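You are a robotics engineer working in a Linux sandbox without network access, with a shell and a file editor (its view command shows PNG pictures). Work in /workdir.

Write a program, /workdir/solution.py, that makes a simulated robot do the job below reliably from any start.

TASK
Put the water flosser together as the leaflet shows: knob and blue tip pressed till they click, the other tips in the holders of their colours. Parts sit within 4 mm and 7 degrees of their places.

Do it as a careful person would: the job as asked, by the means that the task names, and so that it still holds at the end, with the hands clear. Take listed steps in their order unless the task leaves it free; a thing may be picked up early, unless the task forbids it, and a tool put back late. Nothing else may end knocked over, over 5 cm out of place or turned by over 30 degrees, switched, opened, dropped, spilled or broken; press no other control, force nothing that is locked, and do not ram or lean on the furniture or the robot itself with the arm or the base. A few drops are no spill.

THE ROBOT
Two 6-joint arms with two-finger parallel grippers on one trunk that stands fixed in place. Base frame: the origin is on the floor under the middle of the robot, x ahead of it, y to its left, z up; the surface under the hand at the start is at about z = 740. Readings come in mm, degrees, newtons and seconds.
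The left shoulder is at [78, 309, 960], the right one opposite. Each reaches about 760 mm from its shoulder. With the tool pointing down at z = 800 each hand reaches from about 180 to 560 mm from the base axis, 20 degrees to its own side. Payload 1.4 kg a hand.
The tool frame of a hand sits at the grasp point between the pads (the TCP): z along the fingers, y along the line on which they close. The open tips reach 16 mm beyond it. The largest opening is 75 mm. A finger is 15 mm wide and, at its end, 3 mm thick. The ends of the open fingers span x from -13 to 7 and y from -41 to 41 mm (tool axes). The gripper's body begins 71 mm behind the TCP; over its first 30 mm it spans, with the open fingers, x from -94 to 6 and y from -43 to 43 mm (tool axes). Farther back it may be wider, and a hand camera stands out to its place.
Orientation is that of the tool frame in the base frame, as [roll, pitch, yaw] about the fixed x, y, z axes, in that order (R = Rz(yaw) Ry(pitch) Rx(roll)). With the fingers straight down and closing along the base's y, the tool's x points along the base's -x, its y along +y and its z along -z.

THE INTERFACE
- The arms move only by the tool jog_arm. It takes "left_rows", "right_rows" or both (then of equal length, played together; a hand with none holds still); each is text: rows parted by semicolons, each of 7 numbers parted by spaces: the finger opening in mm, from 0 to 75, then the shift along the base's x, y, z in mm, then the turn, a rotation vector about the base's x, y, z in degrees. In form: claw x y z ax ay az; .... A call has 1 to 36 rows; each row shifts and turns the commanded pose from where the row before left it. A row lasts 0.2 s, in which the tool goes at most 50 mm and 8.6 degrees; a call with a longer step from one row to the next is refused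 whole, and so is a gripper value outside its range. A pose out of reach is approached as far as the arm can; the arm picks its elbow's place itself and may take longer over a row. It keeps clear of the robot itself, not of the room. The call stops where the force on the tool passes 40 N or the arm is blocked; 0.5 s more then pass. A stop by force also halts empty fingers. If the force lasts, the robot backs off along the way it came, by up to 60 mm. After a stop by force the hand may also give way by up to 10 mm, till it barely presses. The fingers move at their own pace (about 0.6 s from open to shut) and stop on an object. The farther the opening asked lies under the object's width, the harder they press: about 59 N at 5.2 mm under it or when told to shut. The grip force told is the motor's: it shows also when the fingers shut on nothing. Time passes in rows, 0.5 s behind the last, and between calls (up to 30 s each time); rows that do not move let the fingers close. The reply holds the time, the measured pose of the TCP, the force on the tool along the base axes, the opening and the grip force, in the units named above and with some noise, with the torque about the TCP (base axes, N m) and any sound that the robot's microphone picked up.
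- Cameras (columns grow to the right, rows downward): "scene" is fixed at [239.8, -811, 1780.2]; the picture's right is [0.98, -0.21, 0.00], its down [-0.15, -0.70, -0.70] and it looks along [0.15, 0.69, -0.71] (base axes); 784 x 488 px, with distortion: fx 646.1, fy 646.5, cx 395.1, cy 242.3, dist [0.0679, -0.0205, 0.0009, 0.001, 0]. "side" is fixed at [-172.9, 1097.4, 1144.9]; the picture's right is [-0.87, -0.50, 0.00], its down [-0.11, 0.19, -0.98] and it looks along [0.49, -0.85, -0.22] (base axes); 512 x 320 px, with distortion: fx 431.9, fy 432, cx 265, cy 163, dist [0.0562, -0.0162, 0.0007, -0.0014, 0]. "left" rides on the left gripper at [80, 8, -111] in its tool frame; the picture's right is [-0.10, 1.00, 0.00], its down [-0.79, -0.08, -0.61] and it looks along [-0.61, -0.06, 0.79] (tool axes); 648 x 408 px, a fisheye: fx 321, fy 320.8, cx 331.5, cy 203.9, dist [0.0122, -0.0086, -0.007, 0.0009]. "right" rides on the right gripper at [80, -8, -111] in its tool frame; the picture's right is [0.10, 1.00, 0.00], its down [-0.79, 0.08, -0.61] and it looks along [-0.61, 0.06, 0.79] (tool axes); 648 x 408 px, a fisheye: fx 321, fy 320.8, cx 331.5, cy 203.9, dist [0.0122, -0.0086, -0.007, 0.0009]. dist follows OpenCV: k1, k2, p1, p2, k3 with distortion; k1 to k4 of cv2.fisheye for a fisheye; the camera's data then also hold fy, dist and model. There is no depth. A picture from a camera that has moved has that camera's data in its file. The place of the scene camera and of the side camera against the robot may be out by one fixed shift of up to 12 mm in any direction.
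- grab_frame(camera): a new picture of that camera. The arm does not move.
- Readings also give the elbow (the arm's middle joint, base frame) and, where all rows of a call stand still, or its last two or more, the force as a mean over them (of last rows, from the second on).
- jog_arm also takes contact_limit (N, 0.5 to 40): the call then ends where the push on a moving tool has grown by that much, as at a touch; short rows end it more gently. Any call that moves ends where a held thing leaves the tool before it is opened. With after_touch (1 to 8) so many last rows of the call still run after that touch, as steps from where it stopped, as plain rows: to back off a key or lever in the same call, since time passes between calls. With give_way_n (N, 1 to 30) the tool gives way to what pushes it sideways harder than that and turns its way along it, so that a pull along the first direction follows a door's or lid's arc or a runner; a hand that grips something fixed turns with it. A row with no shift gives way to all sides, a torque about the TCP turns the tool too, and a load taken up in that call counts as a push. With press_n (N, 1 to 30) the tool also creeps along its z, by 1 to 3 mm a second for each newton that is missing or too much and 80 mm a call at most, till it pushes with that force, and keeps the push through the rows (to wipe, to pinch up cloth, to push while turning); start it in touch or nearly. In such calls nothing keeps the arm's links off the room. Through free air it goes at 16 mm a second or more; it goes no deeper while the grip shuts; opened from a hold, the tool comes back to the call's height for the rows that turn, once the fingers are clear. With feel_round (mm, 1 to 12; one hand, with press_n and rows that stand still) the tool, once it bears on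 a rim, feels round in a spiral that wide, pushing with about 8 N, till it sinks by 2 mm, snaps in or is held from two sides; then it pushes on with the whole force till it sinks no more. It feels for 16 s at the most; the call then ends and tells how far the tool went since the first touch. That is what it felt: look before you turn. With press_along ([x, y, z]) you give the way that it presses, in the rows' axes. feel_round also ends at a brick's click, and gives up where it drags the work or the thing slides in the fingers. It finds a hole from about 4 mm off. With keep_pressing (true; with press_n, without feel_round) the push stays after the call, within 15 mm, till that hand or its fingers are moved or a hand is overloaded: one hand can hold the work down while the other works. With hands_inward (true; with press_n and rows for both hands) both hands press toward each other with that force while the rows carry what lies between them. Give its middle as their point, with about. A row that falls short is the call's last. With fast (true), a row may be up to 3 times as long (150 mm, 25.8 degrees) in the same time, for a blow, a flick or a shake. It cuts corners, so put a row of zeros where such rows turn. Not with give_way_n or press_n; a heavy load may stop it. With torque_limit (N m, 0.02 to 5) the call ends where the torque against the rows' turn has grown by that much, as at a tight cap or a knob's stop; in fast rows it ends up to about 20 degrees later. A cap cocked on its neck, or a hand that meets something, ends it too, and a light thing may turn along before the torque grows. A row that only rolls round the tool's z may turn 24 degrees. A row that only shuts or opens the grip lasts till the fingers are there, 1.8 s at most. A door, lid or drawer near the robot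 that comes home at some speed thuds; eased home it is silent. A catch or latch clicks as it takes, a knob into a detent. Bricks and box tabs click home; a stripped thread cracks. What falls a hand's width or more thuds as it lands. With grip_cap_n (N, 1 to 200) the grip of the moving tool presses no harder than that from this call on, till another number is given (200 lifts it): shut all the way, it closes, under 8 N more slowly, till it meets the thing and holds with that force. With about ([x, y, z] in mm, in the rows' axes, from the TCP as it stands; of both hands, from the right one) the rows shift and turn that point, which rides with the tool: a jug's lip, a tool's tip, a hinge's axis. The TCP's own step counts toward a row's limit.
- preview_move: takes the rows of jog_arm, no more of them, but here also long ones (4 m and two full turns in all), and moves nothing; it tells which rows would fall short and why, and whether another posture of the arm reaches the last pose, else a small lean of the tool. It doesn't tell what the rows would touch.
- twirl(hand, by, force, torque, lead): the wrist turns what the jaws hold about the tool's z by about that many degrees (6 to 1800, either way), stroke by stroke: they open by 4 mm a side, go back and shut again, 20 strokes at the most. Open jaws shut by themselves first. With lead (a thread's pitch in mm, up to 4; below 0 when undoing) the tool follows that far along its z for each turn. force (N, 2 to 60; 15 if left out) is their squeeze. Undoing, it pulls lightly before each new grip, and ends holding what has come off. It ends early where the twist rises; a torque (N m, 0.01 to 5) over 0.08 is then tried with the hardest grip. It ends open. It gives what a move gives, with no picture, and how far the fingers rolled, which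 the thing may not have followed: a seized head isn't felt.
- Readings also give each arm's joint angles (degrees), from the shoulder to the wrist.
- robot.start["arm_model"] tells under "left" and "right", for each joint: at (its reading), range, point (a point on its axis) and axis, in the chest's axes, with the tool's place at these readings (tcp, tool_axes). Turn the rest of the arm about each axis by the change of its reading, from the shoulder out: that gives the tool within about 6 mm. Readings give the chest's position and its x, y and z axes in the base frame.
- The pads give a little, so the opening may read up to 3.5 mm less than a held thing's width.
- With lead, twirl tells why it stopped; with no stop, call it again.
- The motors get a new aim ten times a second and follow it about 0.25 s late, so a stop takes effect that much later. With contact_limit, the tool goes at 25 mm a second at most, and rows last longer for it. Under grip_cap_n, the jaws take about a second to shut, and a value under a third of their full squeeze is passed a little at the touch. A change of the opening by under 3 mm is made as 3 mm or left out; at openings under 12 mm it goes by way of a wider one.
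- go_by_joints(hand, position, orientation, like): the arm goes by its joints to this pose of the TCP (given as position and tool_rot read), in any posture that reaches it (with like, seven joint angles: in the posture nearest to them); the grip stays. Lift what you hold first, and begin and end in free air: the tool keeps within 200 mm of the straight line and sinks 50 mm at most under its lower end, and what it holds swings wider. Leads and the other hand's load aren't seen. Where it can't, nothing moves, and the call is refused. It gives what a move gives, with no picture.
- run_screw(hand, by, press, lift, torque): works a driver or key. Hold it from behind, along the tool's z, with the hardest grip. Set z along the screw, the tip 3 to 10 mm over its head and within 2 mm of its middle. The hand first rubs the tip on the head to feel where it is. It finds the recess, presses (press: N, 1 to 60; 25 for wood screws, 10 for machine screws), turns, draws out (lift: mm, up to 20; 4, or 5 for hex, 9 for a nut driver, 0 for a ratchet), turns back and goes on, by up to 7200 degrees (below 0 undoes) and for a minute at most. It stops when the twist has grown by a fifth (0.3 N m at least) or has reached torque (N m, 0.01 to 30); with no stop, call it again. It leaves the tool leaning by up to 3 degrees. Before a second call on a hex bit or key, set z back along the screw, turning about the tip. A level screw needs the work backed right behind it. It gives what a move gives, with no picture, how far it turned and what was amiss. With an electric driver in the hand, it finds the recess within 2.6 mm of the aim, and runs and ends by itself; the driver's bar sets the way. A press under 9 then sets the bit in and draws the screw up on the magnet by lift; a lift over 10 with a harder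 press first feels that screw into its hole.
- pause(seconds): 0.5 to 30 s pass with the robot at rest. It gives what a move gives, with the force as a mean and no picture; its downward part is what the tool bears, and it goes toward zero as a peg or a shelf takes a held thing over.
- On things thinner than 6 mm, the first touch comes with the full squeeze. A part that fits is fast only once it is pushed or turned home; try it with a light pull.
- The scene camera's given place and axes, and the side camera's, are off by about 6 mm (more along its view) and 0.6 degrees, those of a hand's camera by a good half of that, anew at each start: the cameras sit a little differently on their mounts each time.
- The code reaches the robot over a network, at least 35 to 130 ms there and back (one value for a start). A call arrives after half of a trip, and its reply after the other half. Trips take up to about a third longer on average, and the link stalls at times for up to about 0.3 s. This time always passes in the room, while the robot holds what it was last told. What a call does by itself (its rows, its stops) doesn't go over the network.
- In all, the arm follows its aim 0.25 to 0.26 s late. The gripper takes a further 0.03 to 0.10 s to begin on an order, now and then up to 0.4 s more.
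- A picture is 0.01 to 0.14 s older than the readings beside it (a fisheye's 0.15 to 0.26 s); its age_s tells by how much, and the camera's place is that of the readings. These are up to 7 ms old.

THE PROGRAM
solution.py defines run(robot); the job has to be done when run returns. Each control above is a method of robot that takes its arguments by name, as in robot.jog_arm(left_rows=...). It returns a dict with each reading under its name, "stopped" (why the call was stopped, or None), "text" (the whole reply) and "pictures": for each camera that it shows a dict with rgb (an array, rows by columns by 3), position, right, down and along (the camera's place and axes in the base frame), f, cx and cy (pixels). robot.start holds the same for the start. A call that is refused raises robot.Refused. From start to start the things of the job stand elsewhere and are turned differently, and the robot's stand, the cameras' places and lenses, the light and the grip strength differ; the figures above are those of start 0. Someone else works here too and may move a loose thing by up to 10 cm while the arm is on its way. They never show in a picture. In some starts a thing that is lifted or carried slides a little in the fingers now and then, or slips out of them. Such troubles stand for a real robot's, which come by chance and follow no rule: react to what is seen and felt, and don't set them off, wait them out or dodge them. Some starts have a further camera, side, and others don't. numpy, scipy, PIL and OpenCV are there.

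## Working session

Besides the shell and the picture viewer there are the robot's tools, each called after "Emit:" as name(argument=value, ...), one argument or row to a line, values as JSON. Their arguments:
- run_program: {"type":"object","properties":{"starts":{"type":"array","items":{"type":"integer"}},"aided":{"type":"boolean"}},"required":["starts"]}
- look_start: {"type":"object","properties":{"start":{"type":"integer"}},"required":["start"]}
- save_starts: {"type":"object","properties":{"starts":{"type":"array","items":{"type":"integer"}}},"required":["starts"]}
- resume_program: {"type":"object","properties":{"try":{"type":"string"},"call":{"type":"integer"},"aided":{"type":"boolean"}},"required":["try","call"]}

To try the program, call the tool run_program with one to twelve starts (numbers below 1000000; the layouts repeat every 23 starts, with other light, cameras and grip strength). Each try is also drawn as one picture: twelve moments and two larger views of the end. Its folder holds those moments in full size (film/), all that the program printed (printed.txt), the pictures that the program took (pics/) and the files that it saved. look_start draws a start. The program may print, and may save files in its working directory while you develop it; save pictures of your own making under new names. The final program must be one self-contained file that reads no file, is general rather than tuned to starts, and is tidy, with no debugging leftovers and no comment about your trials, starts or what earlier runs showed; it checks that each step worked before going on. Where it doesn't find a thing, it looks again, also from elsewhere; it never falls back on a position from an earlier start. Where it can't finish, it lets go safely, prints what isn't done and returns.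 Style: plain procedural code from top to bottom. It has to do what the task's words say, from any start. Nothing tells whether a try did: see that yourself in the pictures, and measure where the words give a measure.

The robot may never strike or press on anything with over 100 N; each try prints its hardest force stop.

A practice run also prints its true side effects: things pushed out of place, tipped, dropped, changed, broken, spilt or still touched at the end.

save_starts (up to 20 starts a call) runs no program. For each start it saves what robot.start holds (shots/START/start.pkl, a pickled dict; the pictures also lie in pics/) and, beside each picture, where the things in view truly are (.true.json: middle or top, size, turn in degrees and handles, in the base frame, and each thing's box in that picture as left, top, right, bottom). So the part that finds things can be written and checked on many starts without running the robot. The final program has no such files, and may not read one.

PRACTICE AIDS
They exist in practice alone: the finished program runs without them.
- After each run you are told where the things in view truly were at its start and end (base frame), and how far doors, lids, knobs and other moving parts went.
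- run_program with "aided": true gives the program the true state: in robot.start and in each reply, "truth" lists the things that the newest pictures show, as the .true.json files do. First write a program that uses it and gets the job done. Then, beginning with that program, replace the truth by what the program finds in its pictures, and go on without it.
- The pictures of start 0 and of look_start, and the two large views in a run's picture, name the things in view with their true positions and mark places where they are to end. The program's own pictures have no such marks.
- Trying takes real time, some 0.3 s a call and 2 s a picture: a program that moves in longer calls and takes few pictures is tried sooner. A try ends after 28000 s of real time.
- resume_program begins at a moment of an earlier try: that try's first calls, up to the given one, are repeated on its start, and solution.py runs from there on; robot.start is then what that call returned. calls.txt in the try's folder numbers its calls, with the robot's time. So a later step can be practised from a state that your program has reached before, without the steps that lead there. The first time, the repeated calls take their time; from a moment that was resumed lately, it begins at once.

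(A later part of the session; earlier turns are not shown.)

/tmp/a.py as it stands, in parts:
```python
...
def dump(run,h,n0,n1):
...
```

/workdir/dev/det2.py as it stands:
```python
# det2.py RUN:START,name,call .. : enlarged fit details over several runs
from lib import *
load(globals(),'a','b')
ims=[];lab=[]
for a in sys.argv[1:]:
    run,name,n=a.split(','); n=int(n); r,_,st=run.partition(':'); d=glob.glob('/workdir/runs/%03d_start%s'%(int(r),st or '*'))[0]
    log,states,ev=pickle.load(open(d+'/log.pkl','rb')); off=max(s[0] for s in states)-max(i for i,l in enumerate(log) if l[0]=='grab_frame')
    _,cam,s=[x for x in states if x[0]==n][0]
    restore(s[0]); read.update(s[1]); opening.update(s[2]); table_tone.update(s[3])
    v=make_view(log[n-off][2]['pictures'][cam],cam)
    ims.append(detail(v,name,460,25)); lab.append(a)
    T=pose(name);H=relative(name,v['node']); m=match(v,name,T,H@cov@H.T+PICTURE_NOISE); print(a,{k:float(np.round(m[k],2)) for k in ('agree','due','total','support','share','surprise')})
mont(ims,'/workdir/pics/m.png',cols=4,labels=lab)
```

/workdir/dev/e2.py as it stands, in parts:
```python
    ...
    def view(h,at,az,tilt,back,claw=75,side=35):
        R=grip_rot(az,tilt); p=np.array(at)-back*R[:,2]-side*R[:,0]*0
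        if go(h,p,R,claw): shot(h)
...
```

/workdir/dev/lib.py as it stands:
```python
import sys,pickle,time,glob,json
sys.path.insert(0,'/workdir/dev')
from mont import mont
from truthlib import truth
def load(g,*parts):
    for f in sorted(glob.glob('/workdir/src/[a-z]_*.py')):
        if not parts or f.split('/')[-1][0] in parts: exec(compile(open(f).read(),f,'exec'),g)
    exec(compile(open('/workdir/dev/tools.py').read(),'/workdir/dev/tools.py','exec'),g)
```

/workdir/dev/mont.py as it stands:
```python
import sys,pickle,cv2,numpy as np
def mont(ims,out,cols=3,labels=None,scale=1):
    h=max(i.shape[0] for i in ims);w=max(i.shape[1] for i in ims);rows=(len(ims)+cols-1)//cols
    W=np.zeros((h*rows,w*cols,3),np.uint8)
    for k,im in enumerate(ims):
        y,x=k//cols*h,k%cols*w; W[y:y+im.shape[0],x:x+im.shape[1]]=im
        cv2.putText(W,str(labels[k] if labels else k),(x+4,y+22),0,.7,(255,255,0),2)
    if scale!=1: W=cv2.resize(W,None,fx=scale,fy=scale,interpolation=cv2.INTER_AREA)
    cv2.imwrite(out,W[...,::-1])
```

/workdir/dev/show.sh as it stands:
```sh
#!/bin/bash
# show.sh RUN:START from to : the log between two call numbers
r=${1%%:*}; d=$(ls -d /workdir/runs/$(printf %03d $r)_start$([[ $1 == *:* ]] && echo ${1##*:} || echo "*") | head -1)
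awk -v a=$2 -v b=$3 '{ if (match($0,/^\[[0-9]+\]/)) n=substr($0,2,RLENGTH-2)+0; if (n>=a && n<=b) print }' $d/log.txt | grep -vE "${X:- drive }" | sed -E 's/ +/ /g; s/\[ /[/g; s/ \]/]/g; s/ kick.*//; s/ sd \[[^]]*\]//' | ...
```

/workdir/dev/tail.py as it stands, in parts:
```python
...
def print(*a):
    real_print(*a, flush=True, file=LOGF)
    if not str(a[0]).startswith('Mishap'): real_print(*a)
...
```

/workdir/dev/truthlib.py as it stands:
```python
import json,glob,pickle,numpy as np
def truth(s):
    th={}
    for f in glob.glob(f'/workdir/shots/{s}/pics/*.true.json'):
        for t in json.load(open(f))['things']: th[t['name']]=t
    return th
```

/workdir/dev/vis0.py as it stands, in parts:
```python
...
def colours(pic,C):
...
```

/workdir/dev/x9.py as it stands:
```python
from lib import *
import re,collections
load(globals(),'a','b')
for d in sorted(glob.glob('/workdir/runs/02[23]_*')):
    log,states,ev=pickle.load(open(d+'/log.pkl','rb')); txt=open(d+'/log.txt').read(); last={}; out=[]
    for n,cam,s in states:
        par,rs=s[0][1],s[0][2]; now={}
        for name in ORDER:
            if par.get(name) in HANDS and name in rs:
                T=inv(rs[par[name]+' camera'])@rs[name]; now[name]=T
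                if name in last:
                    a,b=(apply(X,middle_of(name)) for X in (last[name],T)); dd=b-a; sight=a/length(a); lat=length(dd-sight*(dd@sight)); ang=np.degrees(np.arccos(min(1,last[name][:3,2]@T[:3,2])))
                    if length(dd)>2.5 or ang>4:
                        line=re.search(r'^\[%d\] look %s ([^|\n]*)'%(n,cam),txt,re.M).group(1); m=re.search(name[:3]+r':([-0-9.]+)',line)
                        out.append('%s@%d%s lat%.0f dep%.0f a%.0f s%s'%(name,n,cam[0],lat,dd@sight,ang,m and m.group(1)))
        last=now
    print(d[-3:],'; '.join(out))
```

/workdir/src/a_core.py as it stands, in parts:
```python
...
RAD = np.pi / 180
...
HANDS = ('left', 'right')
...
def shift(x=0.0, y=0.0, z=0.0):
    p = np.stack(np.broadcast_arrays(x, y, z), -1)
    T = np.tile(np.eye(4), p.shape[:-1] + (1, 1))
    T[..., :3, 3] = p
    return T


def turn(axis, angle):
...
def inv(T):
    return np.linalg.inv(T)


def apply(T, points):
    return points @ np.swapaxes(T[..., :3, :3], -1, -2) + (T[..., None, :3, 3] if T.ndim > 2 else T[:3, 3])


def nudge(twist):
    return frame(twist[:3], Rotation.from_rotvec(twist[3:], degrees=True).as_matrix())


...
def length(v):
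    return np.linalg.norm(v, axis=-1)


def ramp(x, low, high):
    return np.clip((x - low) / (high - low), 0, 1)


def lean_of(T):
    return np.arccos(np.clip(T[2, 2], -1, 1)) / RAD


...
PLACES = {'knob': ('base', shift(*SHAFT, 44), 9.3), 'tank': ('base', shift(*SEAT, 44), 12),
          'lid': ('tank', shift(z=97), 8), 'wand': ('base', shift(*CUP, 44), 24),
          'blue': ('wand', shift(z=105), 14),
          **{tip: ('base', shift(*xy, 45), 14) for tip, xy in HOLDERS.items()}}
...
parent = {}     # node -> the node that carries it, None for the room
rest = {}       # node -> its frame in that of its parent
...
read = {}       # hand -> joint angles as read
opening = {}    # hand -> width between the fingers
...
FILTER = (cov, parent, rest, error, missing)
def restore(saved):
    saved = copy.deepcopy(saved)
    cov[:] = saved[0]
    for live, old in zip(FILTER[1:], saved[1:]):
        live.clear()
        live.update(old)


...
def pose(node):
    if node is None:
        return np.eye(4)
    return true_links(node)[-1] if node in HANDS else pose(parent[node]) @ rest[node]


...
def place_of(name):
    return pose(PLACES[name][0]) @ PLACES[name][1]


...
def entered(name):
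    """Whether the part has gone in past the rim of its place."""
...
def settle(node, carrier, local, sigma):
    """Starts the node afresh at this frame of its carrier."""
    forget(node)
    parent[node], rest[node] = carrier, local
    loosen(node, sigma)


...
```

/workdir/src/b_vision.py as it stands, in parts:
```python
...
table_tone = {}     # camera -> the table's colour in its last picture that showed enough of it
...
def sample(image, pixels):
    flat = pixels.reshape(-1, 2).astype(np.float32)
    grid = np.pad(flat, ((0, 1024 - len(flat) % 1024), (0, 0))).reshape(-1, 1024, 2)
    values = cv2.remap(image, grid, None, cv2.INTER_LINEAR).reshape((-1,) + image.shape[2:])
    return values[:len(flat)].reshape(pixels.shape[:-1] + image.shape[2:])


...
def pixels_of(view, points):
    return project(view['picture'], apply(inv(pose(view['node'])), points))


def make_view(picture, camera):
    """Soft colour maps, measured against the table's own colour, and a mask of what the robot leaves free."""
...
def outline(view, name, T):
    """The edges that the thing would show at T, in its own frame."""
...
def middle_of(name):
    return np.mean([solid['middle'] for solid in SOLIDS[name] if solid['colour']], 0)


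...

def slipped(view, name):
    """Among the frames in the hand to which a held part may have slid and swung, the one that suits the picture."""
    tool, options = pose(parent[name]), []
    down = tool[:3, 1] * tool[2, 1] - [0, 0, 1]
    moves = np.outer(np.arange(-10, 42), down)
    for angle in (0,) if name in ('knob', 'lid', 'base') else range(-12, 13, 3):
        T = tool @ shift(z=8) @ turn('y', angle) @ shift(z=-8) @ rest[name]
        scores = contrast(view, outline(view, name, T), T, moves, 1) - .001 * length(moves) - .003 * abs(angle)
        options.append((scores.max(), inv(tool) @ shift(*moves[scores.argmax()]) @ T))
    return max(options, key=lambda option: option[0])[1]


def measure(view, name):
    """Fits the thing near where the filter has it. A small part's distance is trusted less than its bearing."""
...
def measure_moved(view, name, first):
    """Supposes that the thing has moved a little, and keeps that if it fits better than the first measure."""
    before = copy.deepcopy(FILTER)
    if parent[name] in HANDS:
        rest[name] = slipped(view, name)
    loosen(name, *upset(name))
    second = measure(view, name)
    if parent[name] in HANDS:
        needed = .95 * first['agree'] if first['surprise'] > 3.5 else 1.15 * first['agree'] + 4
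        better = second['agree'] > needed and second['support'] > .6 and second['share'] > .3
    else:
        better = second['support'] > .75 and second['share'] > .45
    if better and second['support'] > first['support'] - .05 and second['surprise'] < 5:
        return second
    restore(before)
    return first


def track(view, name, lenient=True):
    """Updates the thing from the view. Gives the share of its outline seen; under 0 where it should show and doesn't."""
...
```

View /workdir/pics/m.png

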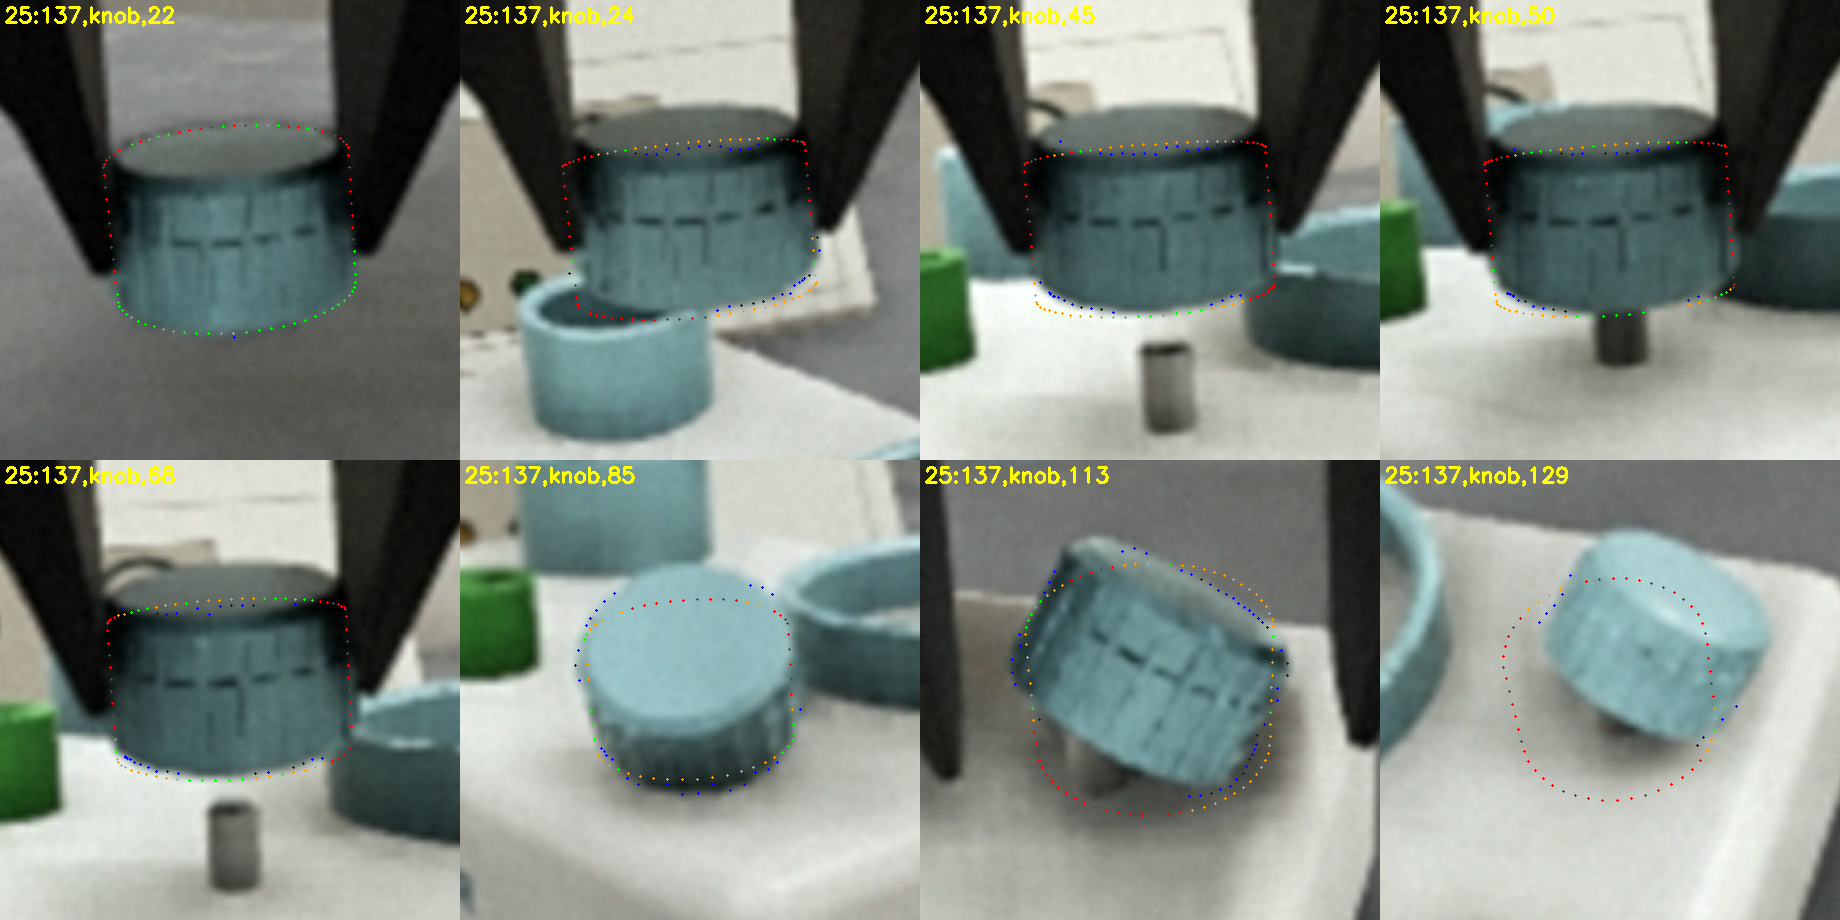

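```bash
cd /workdir/dev; cat mk_held.py; cat t_held.py; ls -la /tmp/held.pkl; python - <<'E'
import pickle
log=pickle.load(open('/workdir/runs/025_start137/log.pkl','rb'))[0]
r=[l for l in log if l[0]=='grab_frame'][3][2]; print(list(r.keys())); print(r['text'][:600])
E
```

```text
from lib import *
load(globals(),'a','b')
out=[]
for d in sorted(glob.glob('/workdir/runs/02[23]_*')):
    log,states,ev=pickle.load(open(d+'/log.pkl','rb')); runs=[]; cur=None
    for n,cam,s in states:
        par,rs=s[0][1],s[0][2]; h=[m for m in ORDER if par.get(m) in HANDS and m in rs]
        if not h: cur=None; continue
        if cur is None or cur[0]!=h[0]: cur=(h[0],[]); runs.append(cur)
        if cam==par[h[0]]: cur[1].append((n,cam,s))
    for name,L in runs:
        if name=='tank' and d[-3:] in('116','109'): continue
        Ts=[inv(s[0][2][cam+' camera'])@s[0][2][name] for n,cam,s in L]
        M=Ts[0]@nudge(np.median([twist_of(inv(Ts[0])@T) for T in Ts],0))
        for n,cam,s in L[1::2]:
            s[0][2][name]=s[0][2][cam+' camera']@M
            out.append((d[-3:],n,name,cam,s[:4],log[n][2]['pictures'][cam]))
pickle.dump(out,open('/tmp/held.pkl','wb')); print(len(out))
from lib import *
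import collections
load(globals(),'a','b')
data=pickle.load(open('/tmp/held.pkl','rb')); rng=np.random.default_rng(0); R=collections.defaultdict(list)
ims=[];lab=[];part=int(sys.argv[1]); t0=time.time()
for st,n,name,cam,s,pic in data[part::2]:
    restore(s[0]); read.update(s[1]); opening.update(s[2]); table_tone.update(s[3]); v=make_view(pic,cam)
    T0=pose(name); m=apply(T0,middle_of(name)*[1,1,.3]); sight=m-pose(v['node'])[:3,3]; sight/=length(sight)
    def err():
        d=apply(pose(name),middle_of(name)*[1,1,.3])-m; return length(d-sight*(d@sight))
    ent=entered(name); sh=track(v,name); e=err(); row=[sh,e]
    if e>2.5: ims.append(detail(v,name,400,25)); lab.append('%s@%d %.2f %.1f'%(st,n,sh,e))
    most={'knob':7,'lid':7}.get(name,28 if opening[cam]<8 or opening[cam]>20 else 10)
    for lo,hi in ((3,7),(most/2,most)):
        restore(s[0]); tool=pose(cam); P=shift(*tool[:3,3])
        T=shift(z=rng.uniform(lo,hi))@P@nudge(np.r_[0,0,0,tool[:3,1]*rng.normal()*4])@inv(P)@T0
        rest[name]=inv(tool)@T; sh=track(v,name); row+=[sh,err()]
    R[(name if name not in TIPS else "tip")+"*"*int(ent)].append((st,n,*row))
for k,L in R.items():
    a=np.array([x[2:] for x in L]); f=lambda i:'ok %.2f wrong %.2f unseen %.2f'%(((a[:,i]>0)&(a[:,i+1]<2.5)).mean(),((a[:,i]>0)&(a[:,i+1]>=2.5)).mean(),(a[:,i]<=0).mean())
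    print('%-5s n%3d share %.2f |'%(k,len(a),a[:,0].mean()),f(0),'|',f(2),'|',f(4),[x[:2] for x in L if x[3]>2.5][:5])
print(time.time()-t0)

if ims: mont(ims[:12],'/workdir/pics/m%d.png'%part,cols=4,labels=lab)
-rw-r--r-- 1 agent agent 326938498 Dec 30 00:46 /tmp/held.pkl
['stopped', 'text', 'taken', 'pictures']
taken
```

```bash
cd /workdir/dev; python - <<'E'
s=open('mk_held.py').read()
s=s.replace("'/workdir/runs/02[23]_*'","'/workdir/runs/02[235]_*'")
s=s.replace("        M=Ts[0]@nudge(","        if (d[-3:],name) in (('131','lid'),('137','knob')):\n            if L[0][0]>(30 if name=='knob' else 999): continue\n            Ts=Ts[:2]; L=[x for x in L[:7] for _ in (0,1)]\n        M=Ts[0]@nudge(")
open('mk_held.py','w').write(s)
p='../src/b_vision.py'; s=open(p).read()
s=s.replace('''def slipped(view, name):''','''def sharpness(view, name, T):
    """The share of the thing's outline at T along which the picture has an edge, of whatever colours."""
    edges = outline(view, name, T)
    inner, outer = (pixels_of(view, apply(T, edges['points'] + s * edges['across'])) for s in (-.7, .7))
    steps = length(np.log((sample(view['rgb'], inner) + 10) / (sample(view['rgb'], outer) + 10)))
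    free = sample(view['free'], outer)
    return ramp(steps, .08, .25) @ free / (free.sum() + 1)


def slipped(view, name):''')
s=s.replace('''    before = copy.deepcopy(FILTER)
    if parent[name] in HANDS:
        rest[name] = slipped(view, name)
''','''    before, unmoved = copy.deepcopy(FILTER), pose(name) @ nudge(first['twist'])
    if parent[name] in HANDS:
        rest[name] = slipped(view, name)
''')
s=s.replace('''        better = second['agree'] > needed and second['support'] > .6 and second['share'] > .3
''','''        gain = sharpness(view, name, pose(name) @ nudge(second['twist'])) - sharpness(view, name, unmoved)
        better = second['agree'] > needed and second['support'] > .6 and second['share'] > .3
        LOG.append((better, gain, first['agree'], second['agree'], first['support'], first['surprise'], second['support'], pose(name) @ nudge(second['twist']), unmoved)) if 'LOG' in globals() else 0
''')
open(p,'w').write(s)
E
python mk_held.py
cat > t_held2.py <<'E'
from lib import *
load(globals(),'a','b')
data=pickle.load(open('/tmp/held.pkl','rb')); rng=np.random.default_rng(0); R=[]
part=int(sys.argv[1])
for st,n,name,cam,s,pic in data[part::2]:
    restore(s[0]); read.update(s[1]); opening.update(s[2]); table_tone.update(s[3]); v=make_view(pic,cam)
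    if entered(name): continue
    T0=pose(name); c=middle_of(name)*[1,1,.3]; m=apply(T0,c); sight=m-pose(v['node'])[:3,3]; sight/=length(sight)
    def err(T):
        d=apply(T,c)-m; return length(d-sight*(d@sight))+.25*lean_of(inv(T0)@T)
    most={'knob':7,'lid':7}.get(name,28 if opening[cam]<8 or opening[cam]>20 else 10)
    for k,(lo,hi) in enumerate(((0,0),(3,7),(most/2,most))):
        restore(s[0]); tool=pose(cam); P=shift(*tool[:3,3])
        T=shift(z=rng.uniform(lo,hi))@P@nudge(np.r_[0,0,0,tool[:3,1]*rng.normal()*4*(k>0)])@inv(P)@T0
        rest[name]=inv(tool)@T; LOG=[]; track(v,name)
        if LOG: R.append((st,n,name,k,*LOG[0][:7],err(LOG[0][7]),err(LOG[0][8])))
pickle.dump(R,open('/tmp/held_r%d.pkl'%part,'wb'))
E
(python t_held2.py 0 &) ; python t_held2.py 1; sleep 15; ls -la /tmp/held_r*.pkl
```

```text
685
-rw-r--r-- 1 agent agent 152439 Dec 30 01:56 /tmp/held_r0.pkl
-rw-r--r-- 1 agent agent 138840 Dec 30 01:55 /tmp/held_r1.pkl
```

```bash
cd /workdir/dev; cat > x6.py <<'E'
import pickle,numpy as np
R=pickle.load(open('/tmp/held_r0.pkl','rb'))+pickle.load(open('/tmp/held_r1.pkl','rb'))
name=np.array([r[2] if r[2] in('knob','lid','tank','wand') else 'tip' for r in R]); A=np.array([r[3:] for r in R],float)
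k,better,gain,a1,a2,s1,sur,s2,e2,e1=A.T; better=better>0
print('no slip, yet accepted:')
for r in R:
    if r[3]==0 and r[4]: print(r[:3],np.round(r[5:],2))
for th in (-9,0,.03,.06,.1,.15):
    acc=better&(gain>th); e=np.where(acc,e2,e1)
    print(th,' | '.join('%s '%n+' '.join('%.2f'%(e[(name==n)&(k==j)]<2.5).mean() for j in range(3)) for n in('knob','lid','tank','wand','tip')),'false',((k==0)&acc&(e2>e1+.7)).sum())
E
python x6.py
```

```text
no slip, yet accepted:
('126', 89, 'tank') [2.00e-02 1.18e+02 1.40e+02 8.00e-01 1.02e+00 9.10e-01 7.60e-01 3.50e-01]
('106', 46, 'knob') [ 0.18 43.   44.    0.83  3.73  0.88  1.98  1.2 ]
('106', 60, 'knob') [ 0.14 23.   33.    0.74  3.44  0.87  2.61  0.64]
('115', 198, 'wand') [8.00e-02 8.80e+01 8.60e+01 6.80e-01 3.80e+00 9.40e-01 3.51e+00 2.33e+00]
('131', 112, 'tank') [1.00e-02 1.75e+02 1.72e+02 9.70e-01 3.76e+00 9.80e-01 1.29e+00 8.50e-01]
('132', 69, 'knob') [-0.04 30.   38.    0.94  4.03  0.93  4.22  0.77]
('137', 302, 'lid') [ -0.   109.   109.     0.93   3.51   0.94   0.79   0.44]
('126', 84, 'tank') [4.00e-02 1.36e+02 1.37e+02 9.30e-01 5.87e+00 8.80e-01 5.13e+00 2.16e+00]
('126', 98, 'tank') [2.00e-02 1.21e+02 1.50e+02 7.70e-01 1.06e+00 9.00e-01 8.60e-01 3.70e-01]
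('106', 51, 'knob') [1.00e-02 3.80e+01 4.30e+01 8.60e-01 6.29e+00 9.00e-01 1.92e+00 1.32e+00]
('110', 143, 'lid') [-6.00e-02  9.60e+01  1.06e+02  8.60e-01  3.76e+00  9.30e-01  1.92e+00
  7.30e-01]
('135', 113, 'lid') [-7.00e-02  1.25e+02  1.33e+02  8.80e-01  3.68e+00  9.00e-01  5.90e-01
  4.80e-01]
('136', 117, 'lid') [-0.   69.   71.    0.89  3.93  0.91  1.14  0.26]
('137', 24, 'knob') [-0.08 18.   32.    0.43  1.76  0.91  4.72  0.42]
-9 knob 0.96 0.88 0.88 | lid 1.00 0.99 0.99 | tank 0.99 0.97 0.99 | wand 0.99 0.96 0.97 | tip 0.99 0.95 0.93 false 8
0 knob 0.99 0.87 0.87 | lid 1.00 0.99 0.99 | tank 0.99 0.96 0.94 | wand 0.99 0.94 0.97 | tip 0.99 0.95 0.93 false 4
0.03 knob 0.99 0.87 0.87 | lid 1.00 0.99 0.99 | tank 0.99 0.96 0.94 | wand 0.99 0.94 0.97 | tip 0.99 0.94 0.93 false 4
0.06 knob 0.99 0.84 0.87 | lid 1.00 0.99 0.97 | tank 1.00 0.96 0.91 | wand 0.99 0.94 0.97 | tip 0.99 0.94 0.93 false 3
0.1 knob 0.99 0.83 0.84 | lid 1.00 0.99 0.97 | tank 1.00 0.94 0.84 | wand 1.00 0.96 0.94 | tip 0.99 0.93 0.92 false 2
0.15 knob 1.00 0.82 0.86 | lid 1.00 0.96 0.97 | tank 1.00 0.90 0.66 | wand 1.00 0.94 0.91 | tip 0.99 0.91 0.90 false 1
```

```bash
cd /workdir/dev; python - <<'E'
import re
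p='../src/b_vision.py'; s=open(p).read()
s=re.sub(r"        LOG.append.*\n","",s)
s=s.replace("""        better = second['agree'] > needed and second['support'] > .6 and second['share'] > .3
""","""        better = gain > .03 and second['agree'] > needed and second['support'] > .6 and second['share'] > .3
""")
open(p,'w').write(s)
E
cat > x7.py <<'E'
from lib import *
import re
load(globals(),'a','b')
for d in sorted(glob.glob('/workdir/runs/02[35]_*'))[int(sys.argv[1])::2]:
    log,states,ev=pickle.load(open(d+'/log.pkl','rb')); S={s[0]:s for s in states}
    for m in re.finditer(r'\[(\d+)\] == STEP (lid|tank) True',open(d+'/log.txt').read()):
        n,name=int(m[1]),m[2]
        if n not in S or n-1 not in S: continue
        s=S[n][2]; restore(s[0]); read.update(s[1]); opening.update(s[2]); table_tone.update(s[3])
        views=[make_view(log[k][2]['pictures'][S[k][1]],S[k][1]) for k in (n-1,n)]
        carrier,local,rim=PLACES[name]
        def fits(option):
            settle(name,carrier,option,[1,1,.5,1.5,1.5,.1]); R=[measure(v,name) for v in views]
            return [sum(r['agree'] for r in R),sum(sharpness(v,name,pose(name)@nudge(r['twist']))*r['due'] for v,r in zip(views,R)),lean_of(option@nudge(R[0]['twist']))]
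        a=fits(local); B=np.array([fits(o) for o in local@turn('z',np.arange(0,360,45))@shift(2,0,rim/2)@turn('y',-rim/55/RAD)])
        b=B[B[:,0].argmax()]
        print(d[-3:],name,np.round(a),np.round(b),np.round(b[:2]/a[:2],2),'!!' if b[0]>a[0] else '')
E
(python x7.py 0 > /tmp/a0.txt &); python x7.py 1 > /tmp/a1.txt; sleep 8; sort -k2,2 /tmp/a0.txt /tmp/a1.txt
```

```text
106 lid [171. 153.   0.] [191. 166.   1.] [1.12 1.09] !!
108 lid [166. 137.   1.] [169. 141.   1.] [1.02 1.03] !!
109 lid [132. 131.   1.] [143. 143.   1.] [1.08 1.09] !!
110 lid [188. 174.   1.] [197. 184.   2.] [1.05 1.06] !!
111 lid [104. 134.   0.] [115. 114.   1.] [1.11 0.85] !!
112 lid [155. 139.   1.] [158. 124.   2.] [1.02 0.89] !!
113 lid [165. 163.   0.] [178. 172.   0.] [1.08 1.06] !!
114 lid [176. 169.   0.] [191. 169.   1.] [1.09 1.  ] !!
115 lid [148. 148.   1.] [148. 144.   2.] [1.   0.97] 
117 lid [200. 188.   0.] [199. 176.   0.] [1.   0.94] 
131 lid [72. 93.  4.] [117. 125.  18.] [1.62 1.35] !!
132 lid [174. 175.   1.] [178. 174.   2.] [1.02 0.99] !!
133 lid [106.  97.   5.] [191. 178.   9.] [1.8  1.84] !!
134 lid [137. 157.   1.] [147. 137.   1.] [1.07 0.88] !!
135 lid [151. 129.   2.] [149. 136.   1.] [0.99 1.05] 
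136 lid [136. 135.   2.] [141. 137.   3.] [1.04 1.02] !!
137 lid [203. 185.   1.] [205. 197.   1.] [1.01 1.06] !!
138 lid [168. 153.   1.] [173. 139.   1.] [1.03 0.91] !!
139 lid [182. 164.   0.] [185. 162.   1.] [1.02 0.99] !!
140 lid [195. 177.   0.] [192. 171.   1.] [0.98 0.96] 
141 lid [192. 182.   1.] [201. 191.   0.] [1.05 1.05] !!
106 tank [140.  80.   1.] [118.  95.   5.] [0.84 1.18] 
108 tank [133.  71.   1.] [111.  74.   5.] [0.83 1.05] 
109 tank [146. 117.   2.] [156. 106.  11.] [1.07 0.91] !!
110 tank [143.  68.   0.] [130.  71.   7.] [0.91 1.04] 
111 tank [150. 110.   1.] [122.  96.   8.] [0.81 0.88] 
112 tank [137. 114.   0.] [137. 103.   9.] [1.  0.9] 
113 tank [132.  92.   0.] [107. 125.   9.] [0.81 1.35] 
113 tank [61. 38.  0.] [86. 61. 14.] [1.41 1.61] !!
114 tank [99. 69.  0.] [71. 66.  6.] [0.72 0.96] 
115 tank [109.  47.   2.] [92. 74. 10.] [0.84 1.58] 
117 tank [119. 118.   0.] [118. 127.   6.] [0.99 1.08] 
131 tank [110.  84.   0.] [104.  92.  10.] [0.95 1.09] 
132 tank [173. 124.   1.] [152.  54.   3.] [0.88 0.44] 
133 tank [69. 68.  1.] [91. 79. 15.] [1.32 1.16] !!
133 tank [91. 80.  1.] [100. 107.   9.] [1.1  1.34] !!
134 tank [140.  70.   0.] [125.  67.   5.] [0.89 0.96] 
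135 tank [139. 124.   0.] [144. 112.   8.] [1.04 0.9 ] !!
136 tank [125.  91.   1.] [114. 103.  10.] [0.91 1.13] 
137 tank [96. 65.  0.] [88. 98.  9.] [0.92 1.52] 
138 tank [96. 38.  2.] [98. 70.  9.] [1.02 1.83] !!
139 tank [89. 62.  1.] [67. 74.  9.] [0.75 1.2 ] 
140 tank [138. 119.   0.] [140. 135.   8.] [1.01 1.13] !!
141 tank [151.  91.   1.] [169.  96.   5.] [1.12 1.05] !!
```

```bash
cd /workdir/dev; X='drive' SEEN=1 W=190 ./show.sh 25:133 146 176 | sed -E 's/ (blo|lea|wan|kno|blu|gre|yel|pin):-?[0-9.]+//g'; python det2.py 25:133,tank,148 25:133,tank,156 25:133,tank,157 25:133,tank,159 25:133,tank,164 25:133,tank,175 25:133,tank,176 25:133,tank,422 2>&1 | tail -1
```

```text
[146] look right bas:0.5 tan:0.5 lid:0.7 | at [0.8 -0.4 11.9] lean 0.3 | in tool [9.7 -0. 31.6] axis [-28. -0.4 -50.]
[147] home [-0.3 1. 2.1] calls 1 res [-0.2 0. -1.8]
[148] look right bas:0.5 tan:0.4 lid:0.6 | at [0.2 0.7 12.2] lean 0.6 | in tool [9.7 -0. 31.6] axis [-28. -0.4 -50.]
[148] insert, gap 4.2
[150] look right bas:0.5 tan:0.5 lid:0.9 | at [0.2 0.3 1.6] lean 0.9 | in tool [9.6 -0. 31.7] axis [-27.9 -0.4 -50.1]
[152] press calls 2 at [0.2 -0.2 0.8] F [-2.3, -4.1, 6.8] [0.1, -0.16, 0.01]
[154] claw (30.2,) 30.2 0.0
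[156] look right bas:0.6 tan:0.4 lid:-0.1 | at [-0.1 -0.1 0.8] lean 0.0
[157] look scene bas:0.7 tan:0.5 lid:-0.1 | at [-0.1 -0.1 0.8] lean 0.0
[157] == STEP lid True
[157] == TAKE tank R75/30: 2.6 
[159] look right bas:0.4 tan:0.2 lid:-0.1 | at [1.1 1.7 0.1] lean 8.8
[160] look scene bas:0.8 tan:0.5 lid:-0.1 | at [1.2 1.8 0.1] lean 8.7
[162] look right bas:0.7 tan:0.3 lid:-0.1 | at [1.2 1.8 0.2] lean 8.7
[164] look right bas:0.7 tan:0.4 lid:-0.1 | at [1.2 1.8 0.3] lean 8.8
[166] look right bas:0.7 tan:0.3 lid:-0.1 | at [1.2 1.8 0.4] lean 8.8
[168] home [1.5 -0.7 1.9] calls 2 res [-0.3 -0. -1.]
[169] look right bas:0.7 tan:0.3 lid:-0.1 | at [1.2 1.8 0.4] lean 8.8
[170] claw (0, 25) 56.5 21.9
[171] look right bas:0.7 tan:0.4 lid:-1.0 | at [1.1 2.6 0.6] lean 8.8 | in tool [38.3 2.4 83.1] axis [-28.5 -1.6 -49.7]
[171] press calls 0 at [1.1 2.6 0.6] F [0.9, 1.7, 0.0] [0.01, 0.04, -0.02]
[173] claw (72.5,) 72.5 0.1
[175] look right bas:0.7 tan:0.4 lid:0.9 | at [-0.4 -0.2 1.7] lean 1.8
[176] look scene bas:0.8 tan:0.4 | at [-0.2 0.1 1.5] lean 1.7
[176] == STEP tank True
[176] == TAKE wand L82/50: 2.3 
25:133,tank,422 {'agree': 23.0, 'due': 27.0, 'total': 73.0, 'support': 0.98, 'share': 0.34, 'surprise': 1.82}
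```

View /workdir/pics/m.png

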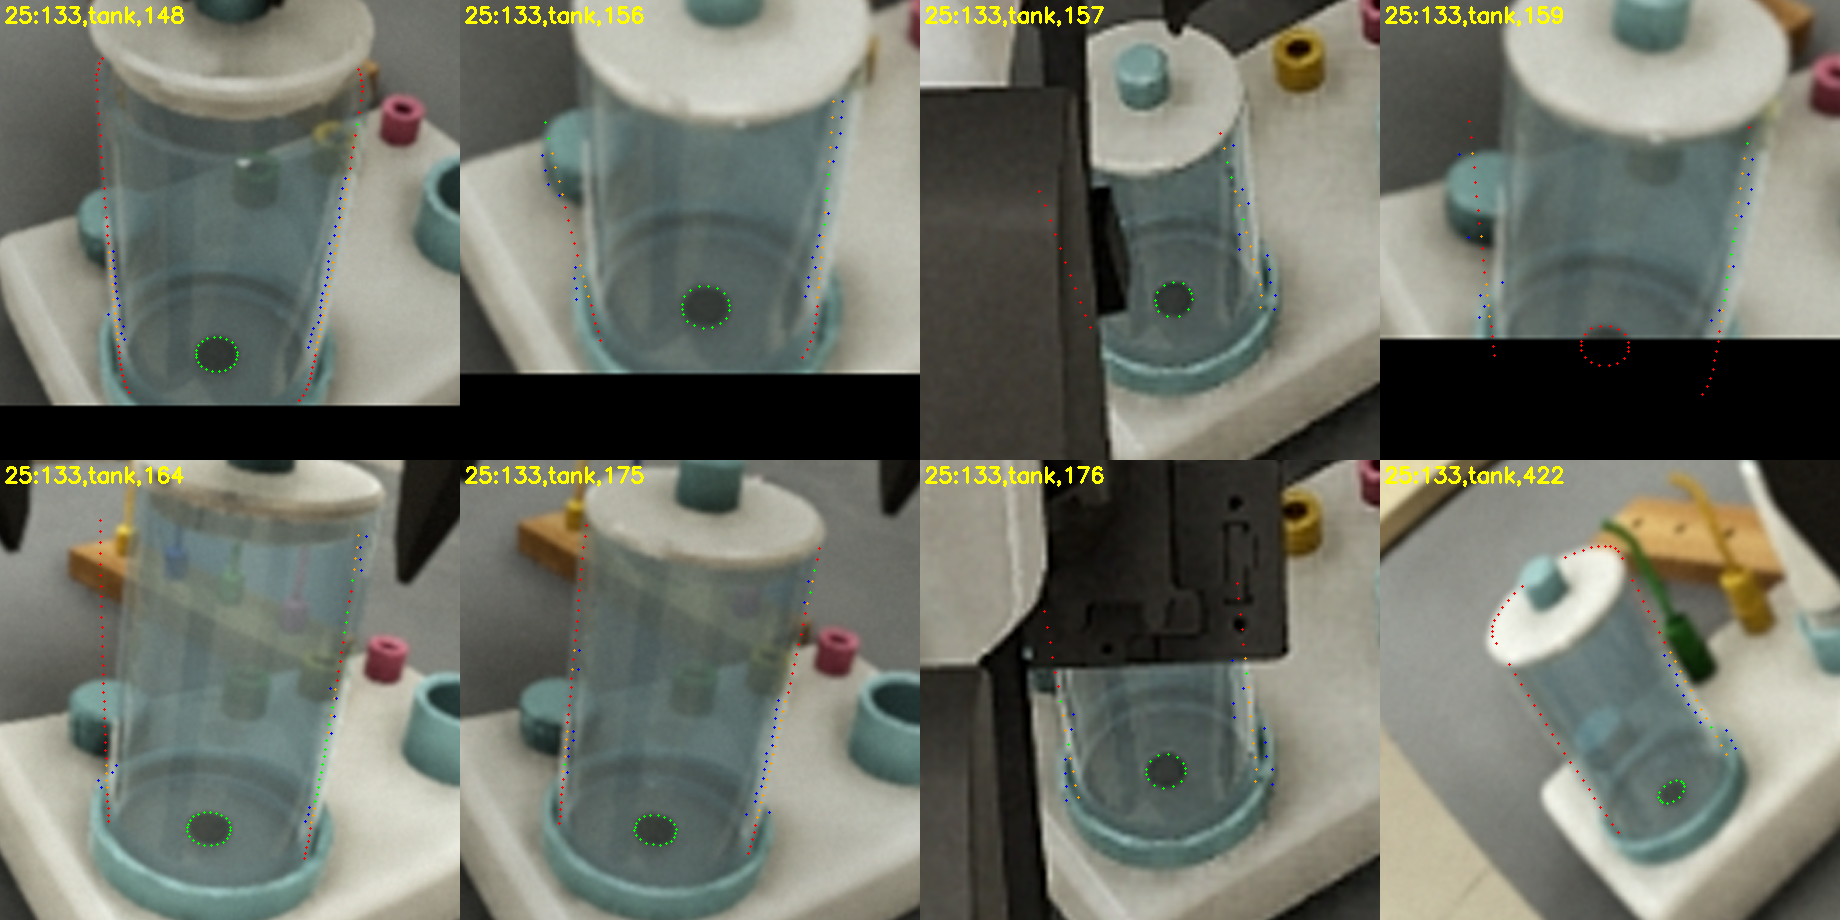

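```bash
cd /workdir/dev; grep -E "nudged" ../runs/025_*/log.txt | sed -E 's/.*start//; s/log.txt//; s/ +/ /g' | cut -c1-90 | awk '{print}' | column -c 200 | head -40; cat > x8.py <<'E'
from lib import *
load(globals(),'a','b')
d=glob.glob('/workdir/runs/%03d_start%s'%(int(sys.argv[1]),sys.argv[2]))[0]; name=sys.argv[3]
log,states,ev=pickle.load(open(d+'/log.pkl','rb')); last=None
for n,cam,s in states:
    restore(s[0]); read.update(s[1])
    if parent.get(name)==PLACES[name][0]:
        T=inv(place_of(name))@pose(name); x=np.r_[T[:3,3],lean_of(T)]
        if last is None or np.abs(x-last).max()>.6: print(n,cam,x.round(1),name in missing); last=x
E
python x8.py 25 138 wand
```

```text
176 left [ 0.2 -0.4 -0.   0.7] False
179 left [-0.  0.  0.  0.] False
236 left [ 0.9  0.1 -0.7  0.3] False
242 left [ 4.8  1.4 -0.8  1.9] False
252 left [ 5.6  1.7 -0.6  2.3] False
267 right [ 5.   1.5 -1.   2.2] False
270 right [ 2.1 -1.1 -0.4  0.4] False
274 right [ 1.4 -0.7 -0.2  0.4] False
279 scene [ 0.3  0.2 -0.1  0.4] False
294 left [ 3.6 -1.7 -1.7  2. ] False
295 scene [ 3.6 -1.5 -1.1  1.7] False
297 left [ 4.4 -1.7 -0.6  2. ] False
309 left [ 5.1 -2.  -0.5  2.3] False
325 right [ 4.4 -1.9 -0.6  1.9] False
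333 right [ 1.  -0.   0.1  0.6] False
337 left [ 0. -0.  0.  0.] False
355 left [ 1.8 -0.7 -0.8  0.8] False
365 left [ 2.5 -1.1 -1.   1.2] False
379 left [ 2.7 -1.3 -3.7  1.7] False
380 scene [ 2.7 -1.3 -3.3  0.6] Falsebash: column: command not found
```

```bash
cd /workdir/dev; grep -E "nudged" ../runs/025_*/log.txt | sed -E 's/.*start//; s/.log.txt//; s/ +/ /g; s/ nudged//; s/\[ /[/g; s/agree //' | cut -c1-70 | paste - - - | head -40; python det2.py 25:138,wand,236 25:138,wand,242 25:138,wand,252 25:138,wand,294 25:138,base,242 25:138,base,252 25:138,base,294 25:138,wand,379 | tail -8
```

```text
131:[13] tank right [2.4 -7.3 -1.8] 116 114	131:[26] tank scene [-1.3 5.8 -3.3] 59 54	131:[28] wand right [0.8 4.7 -1.8] 53 53
131:[333] green left [0.2 3.4 0.1] 31 30	133:[419] lid scene [-7.8 -11.4 7.4] 60 59	134:[25] tank right [5.8 1.2 -1.8] 142 149
135:[207] wand left [-1.4 3.4 1.3] 61 65	135:[227] wand left [-1.1 0.2 1.3] 44 66	135:[251] block left [-2. -0.4 -0.2] 117 147
135:[323] base left [-1.7 1.2 -1.8] 122 121	135:[323] block left [-2.2 0.5 -0.2] 158 160	137:[54] base scene [-4.3 0.6 0. ] 138 144
137:[89] knob scene [-8.7 10. 11.2] 13 16	137:[162] knob scene [-5.7 6.9 13.4] 20 21	138:[206] yellow left [2.3 -2.2 -0.2] 10 19
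138:[220] yellow left [-2.2 2.9 0.7] 31 31	138:[242] wand left [-2.7 6.4 2.5] 115 122	138:[267] blue right [-0.3 0.3 -0.5] 79 77
138:[270] wand right [1.7 -4. 1.2] 64 85	138:[294] wand left [2.1 5.9 1.6] 73 76	139:[43] lid right [0.1 2.1 1.5] 25 26
139:[248] block left [6.2 -30.8 1.6] 26 54	139:[369] green scene [0.5 -0.1 -0.3] 9 12	141:[274] base left [-2. 1.8 -0.9] 249 245
25:138,wand,236 {'agree': 78.0, 'due': 116.0, 'total': 116.0, 'support': 0.96, 'share': 0.67, 'surprise': 2.04}
25:138,wand,242 {'agree': 117.0, 'due': 151.0, 'total': 185.0, 'support': 0.9, 'share': 0.76, 'surprise': 5.59}
25:138,wand,252 {'agree': 100.0, 'due': 133.0, 'total': 182.0, 'support': 0.9, 'share': 0.66, 'surprise': 3.78}
25:138,wand,294 {'agree': 75.0, 'due': 121.0, 'total': 121.0, 'support': 0.86, 'share': 0.62, 'surprise': 2.92}
25:138,base,242 {'agree': 122.0, 'due': 132.0, 'total': 269.0, 'support': 0.92, 'share': 0.29, 'surprise': 1.02}
25:138,base,252 {'agree': 116.0, 'due': 124.0, 'total': 261.0, 'support': 0.94, 'share': 0.28, 'surprise': 1.39}
25:138,base,294 {'agree': 135.0, 'due': 162.0, 'total': 261.0, 'support': 0.87, 'share': 0.42, 'surprise': 1.67}
25:138,wand,379 {'agree': 28.0, 'due': 46.0, 'total': 84.0, 'support': 0.91, 'share': 0.37, 'surprise': 1.32}
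```

View /workdir/pics/m.png

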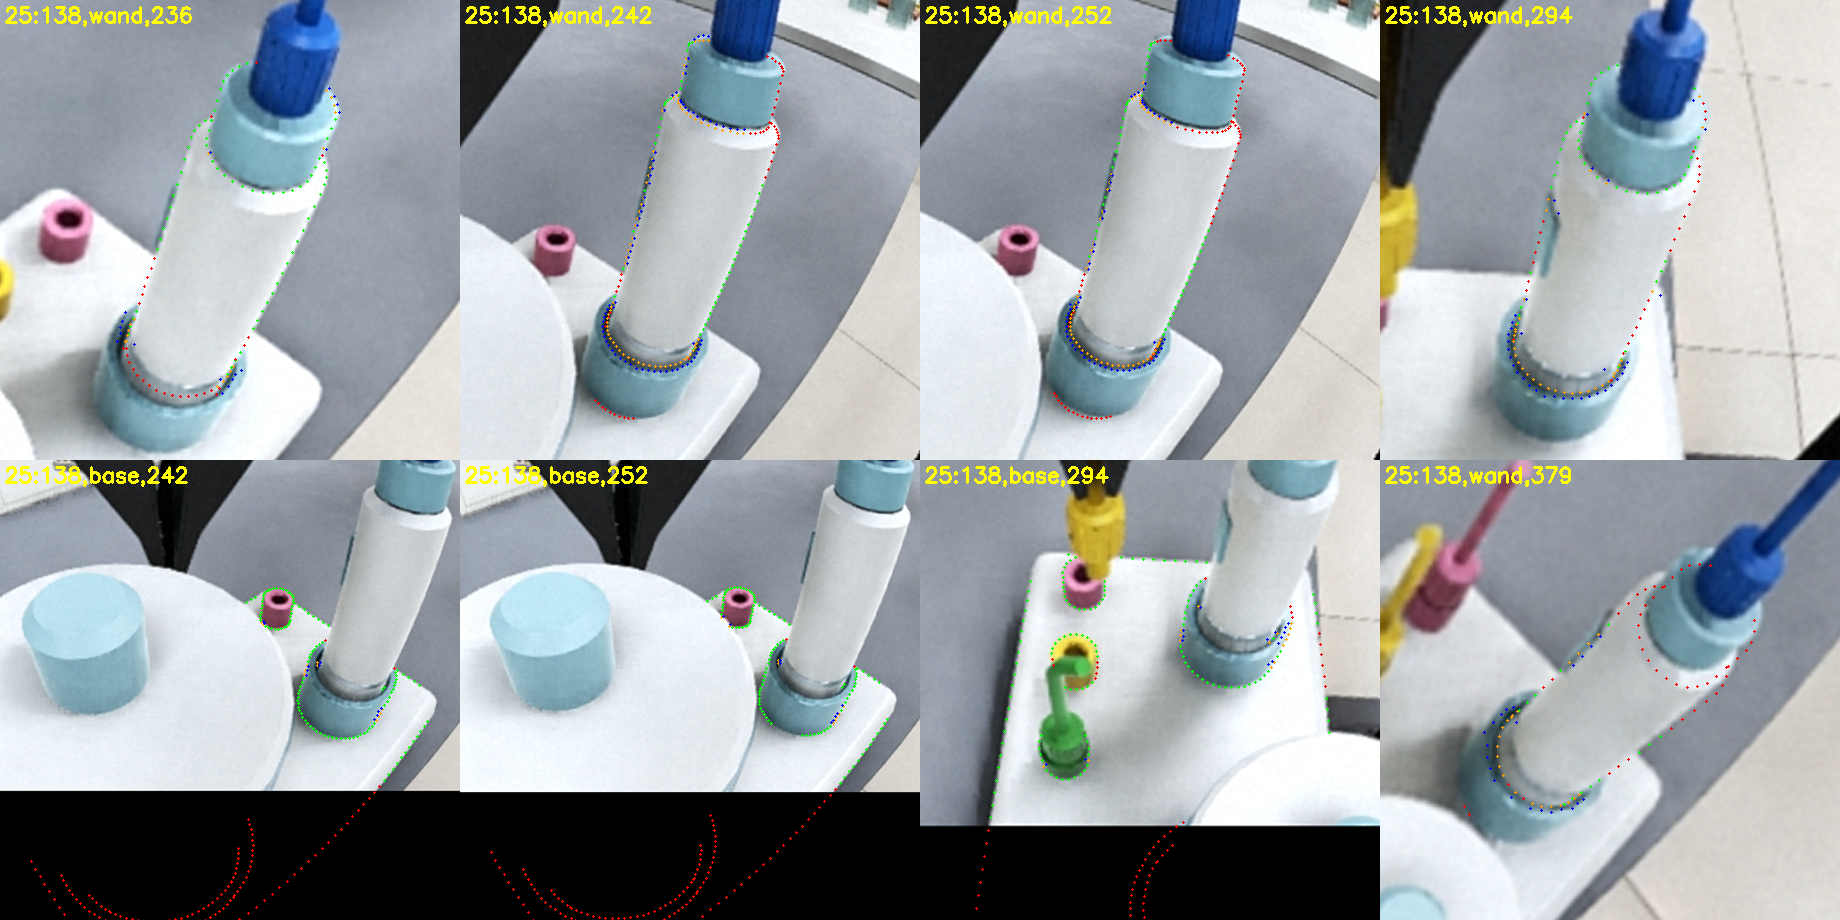

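```bash
cd /workdir/dev; sed -e "s/^part=int(sys.argv\[1\])/part=int(sys.argv[1]); data=[x for x in data if x[2]=='wand']*3; SOLIDS['wand']=SOLIDS['wand'][:2+part]/; s/data\[part::2\]/data/; s/rest\[name\]=inv(tool)@T; LOG=\[\]; track(v,name)/rest[name]=inv(tool)@T; track(v,name); R.append((k,err(pose(name))))/; /if LOG/d; s/^pickle.dump.*/R=np.array(R); print(part,[(R[R[:,0]==k,1]<2.5).mean().round(2) for k in range(3)],np.median(R[:,1]))/" t_held2.py > x9.py; (python x9.py 0 &); python x9.py 1; sleep 3
```

```text
0 [np.float64(1.0), np.float64(0.52), np.float64(0.51)] 1.310268531006718
1 [np.float64(0.99), np.float64(0.77), np.float64(0.84)] 0.5539854288774312
```

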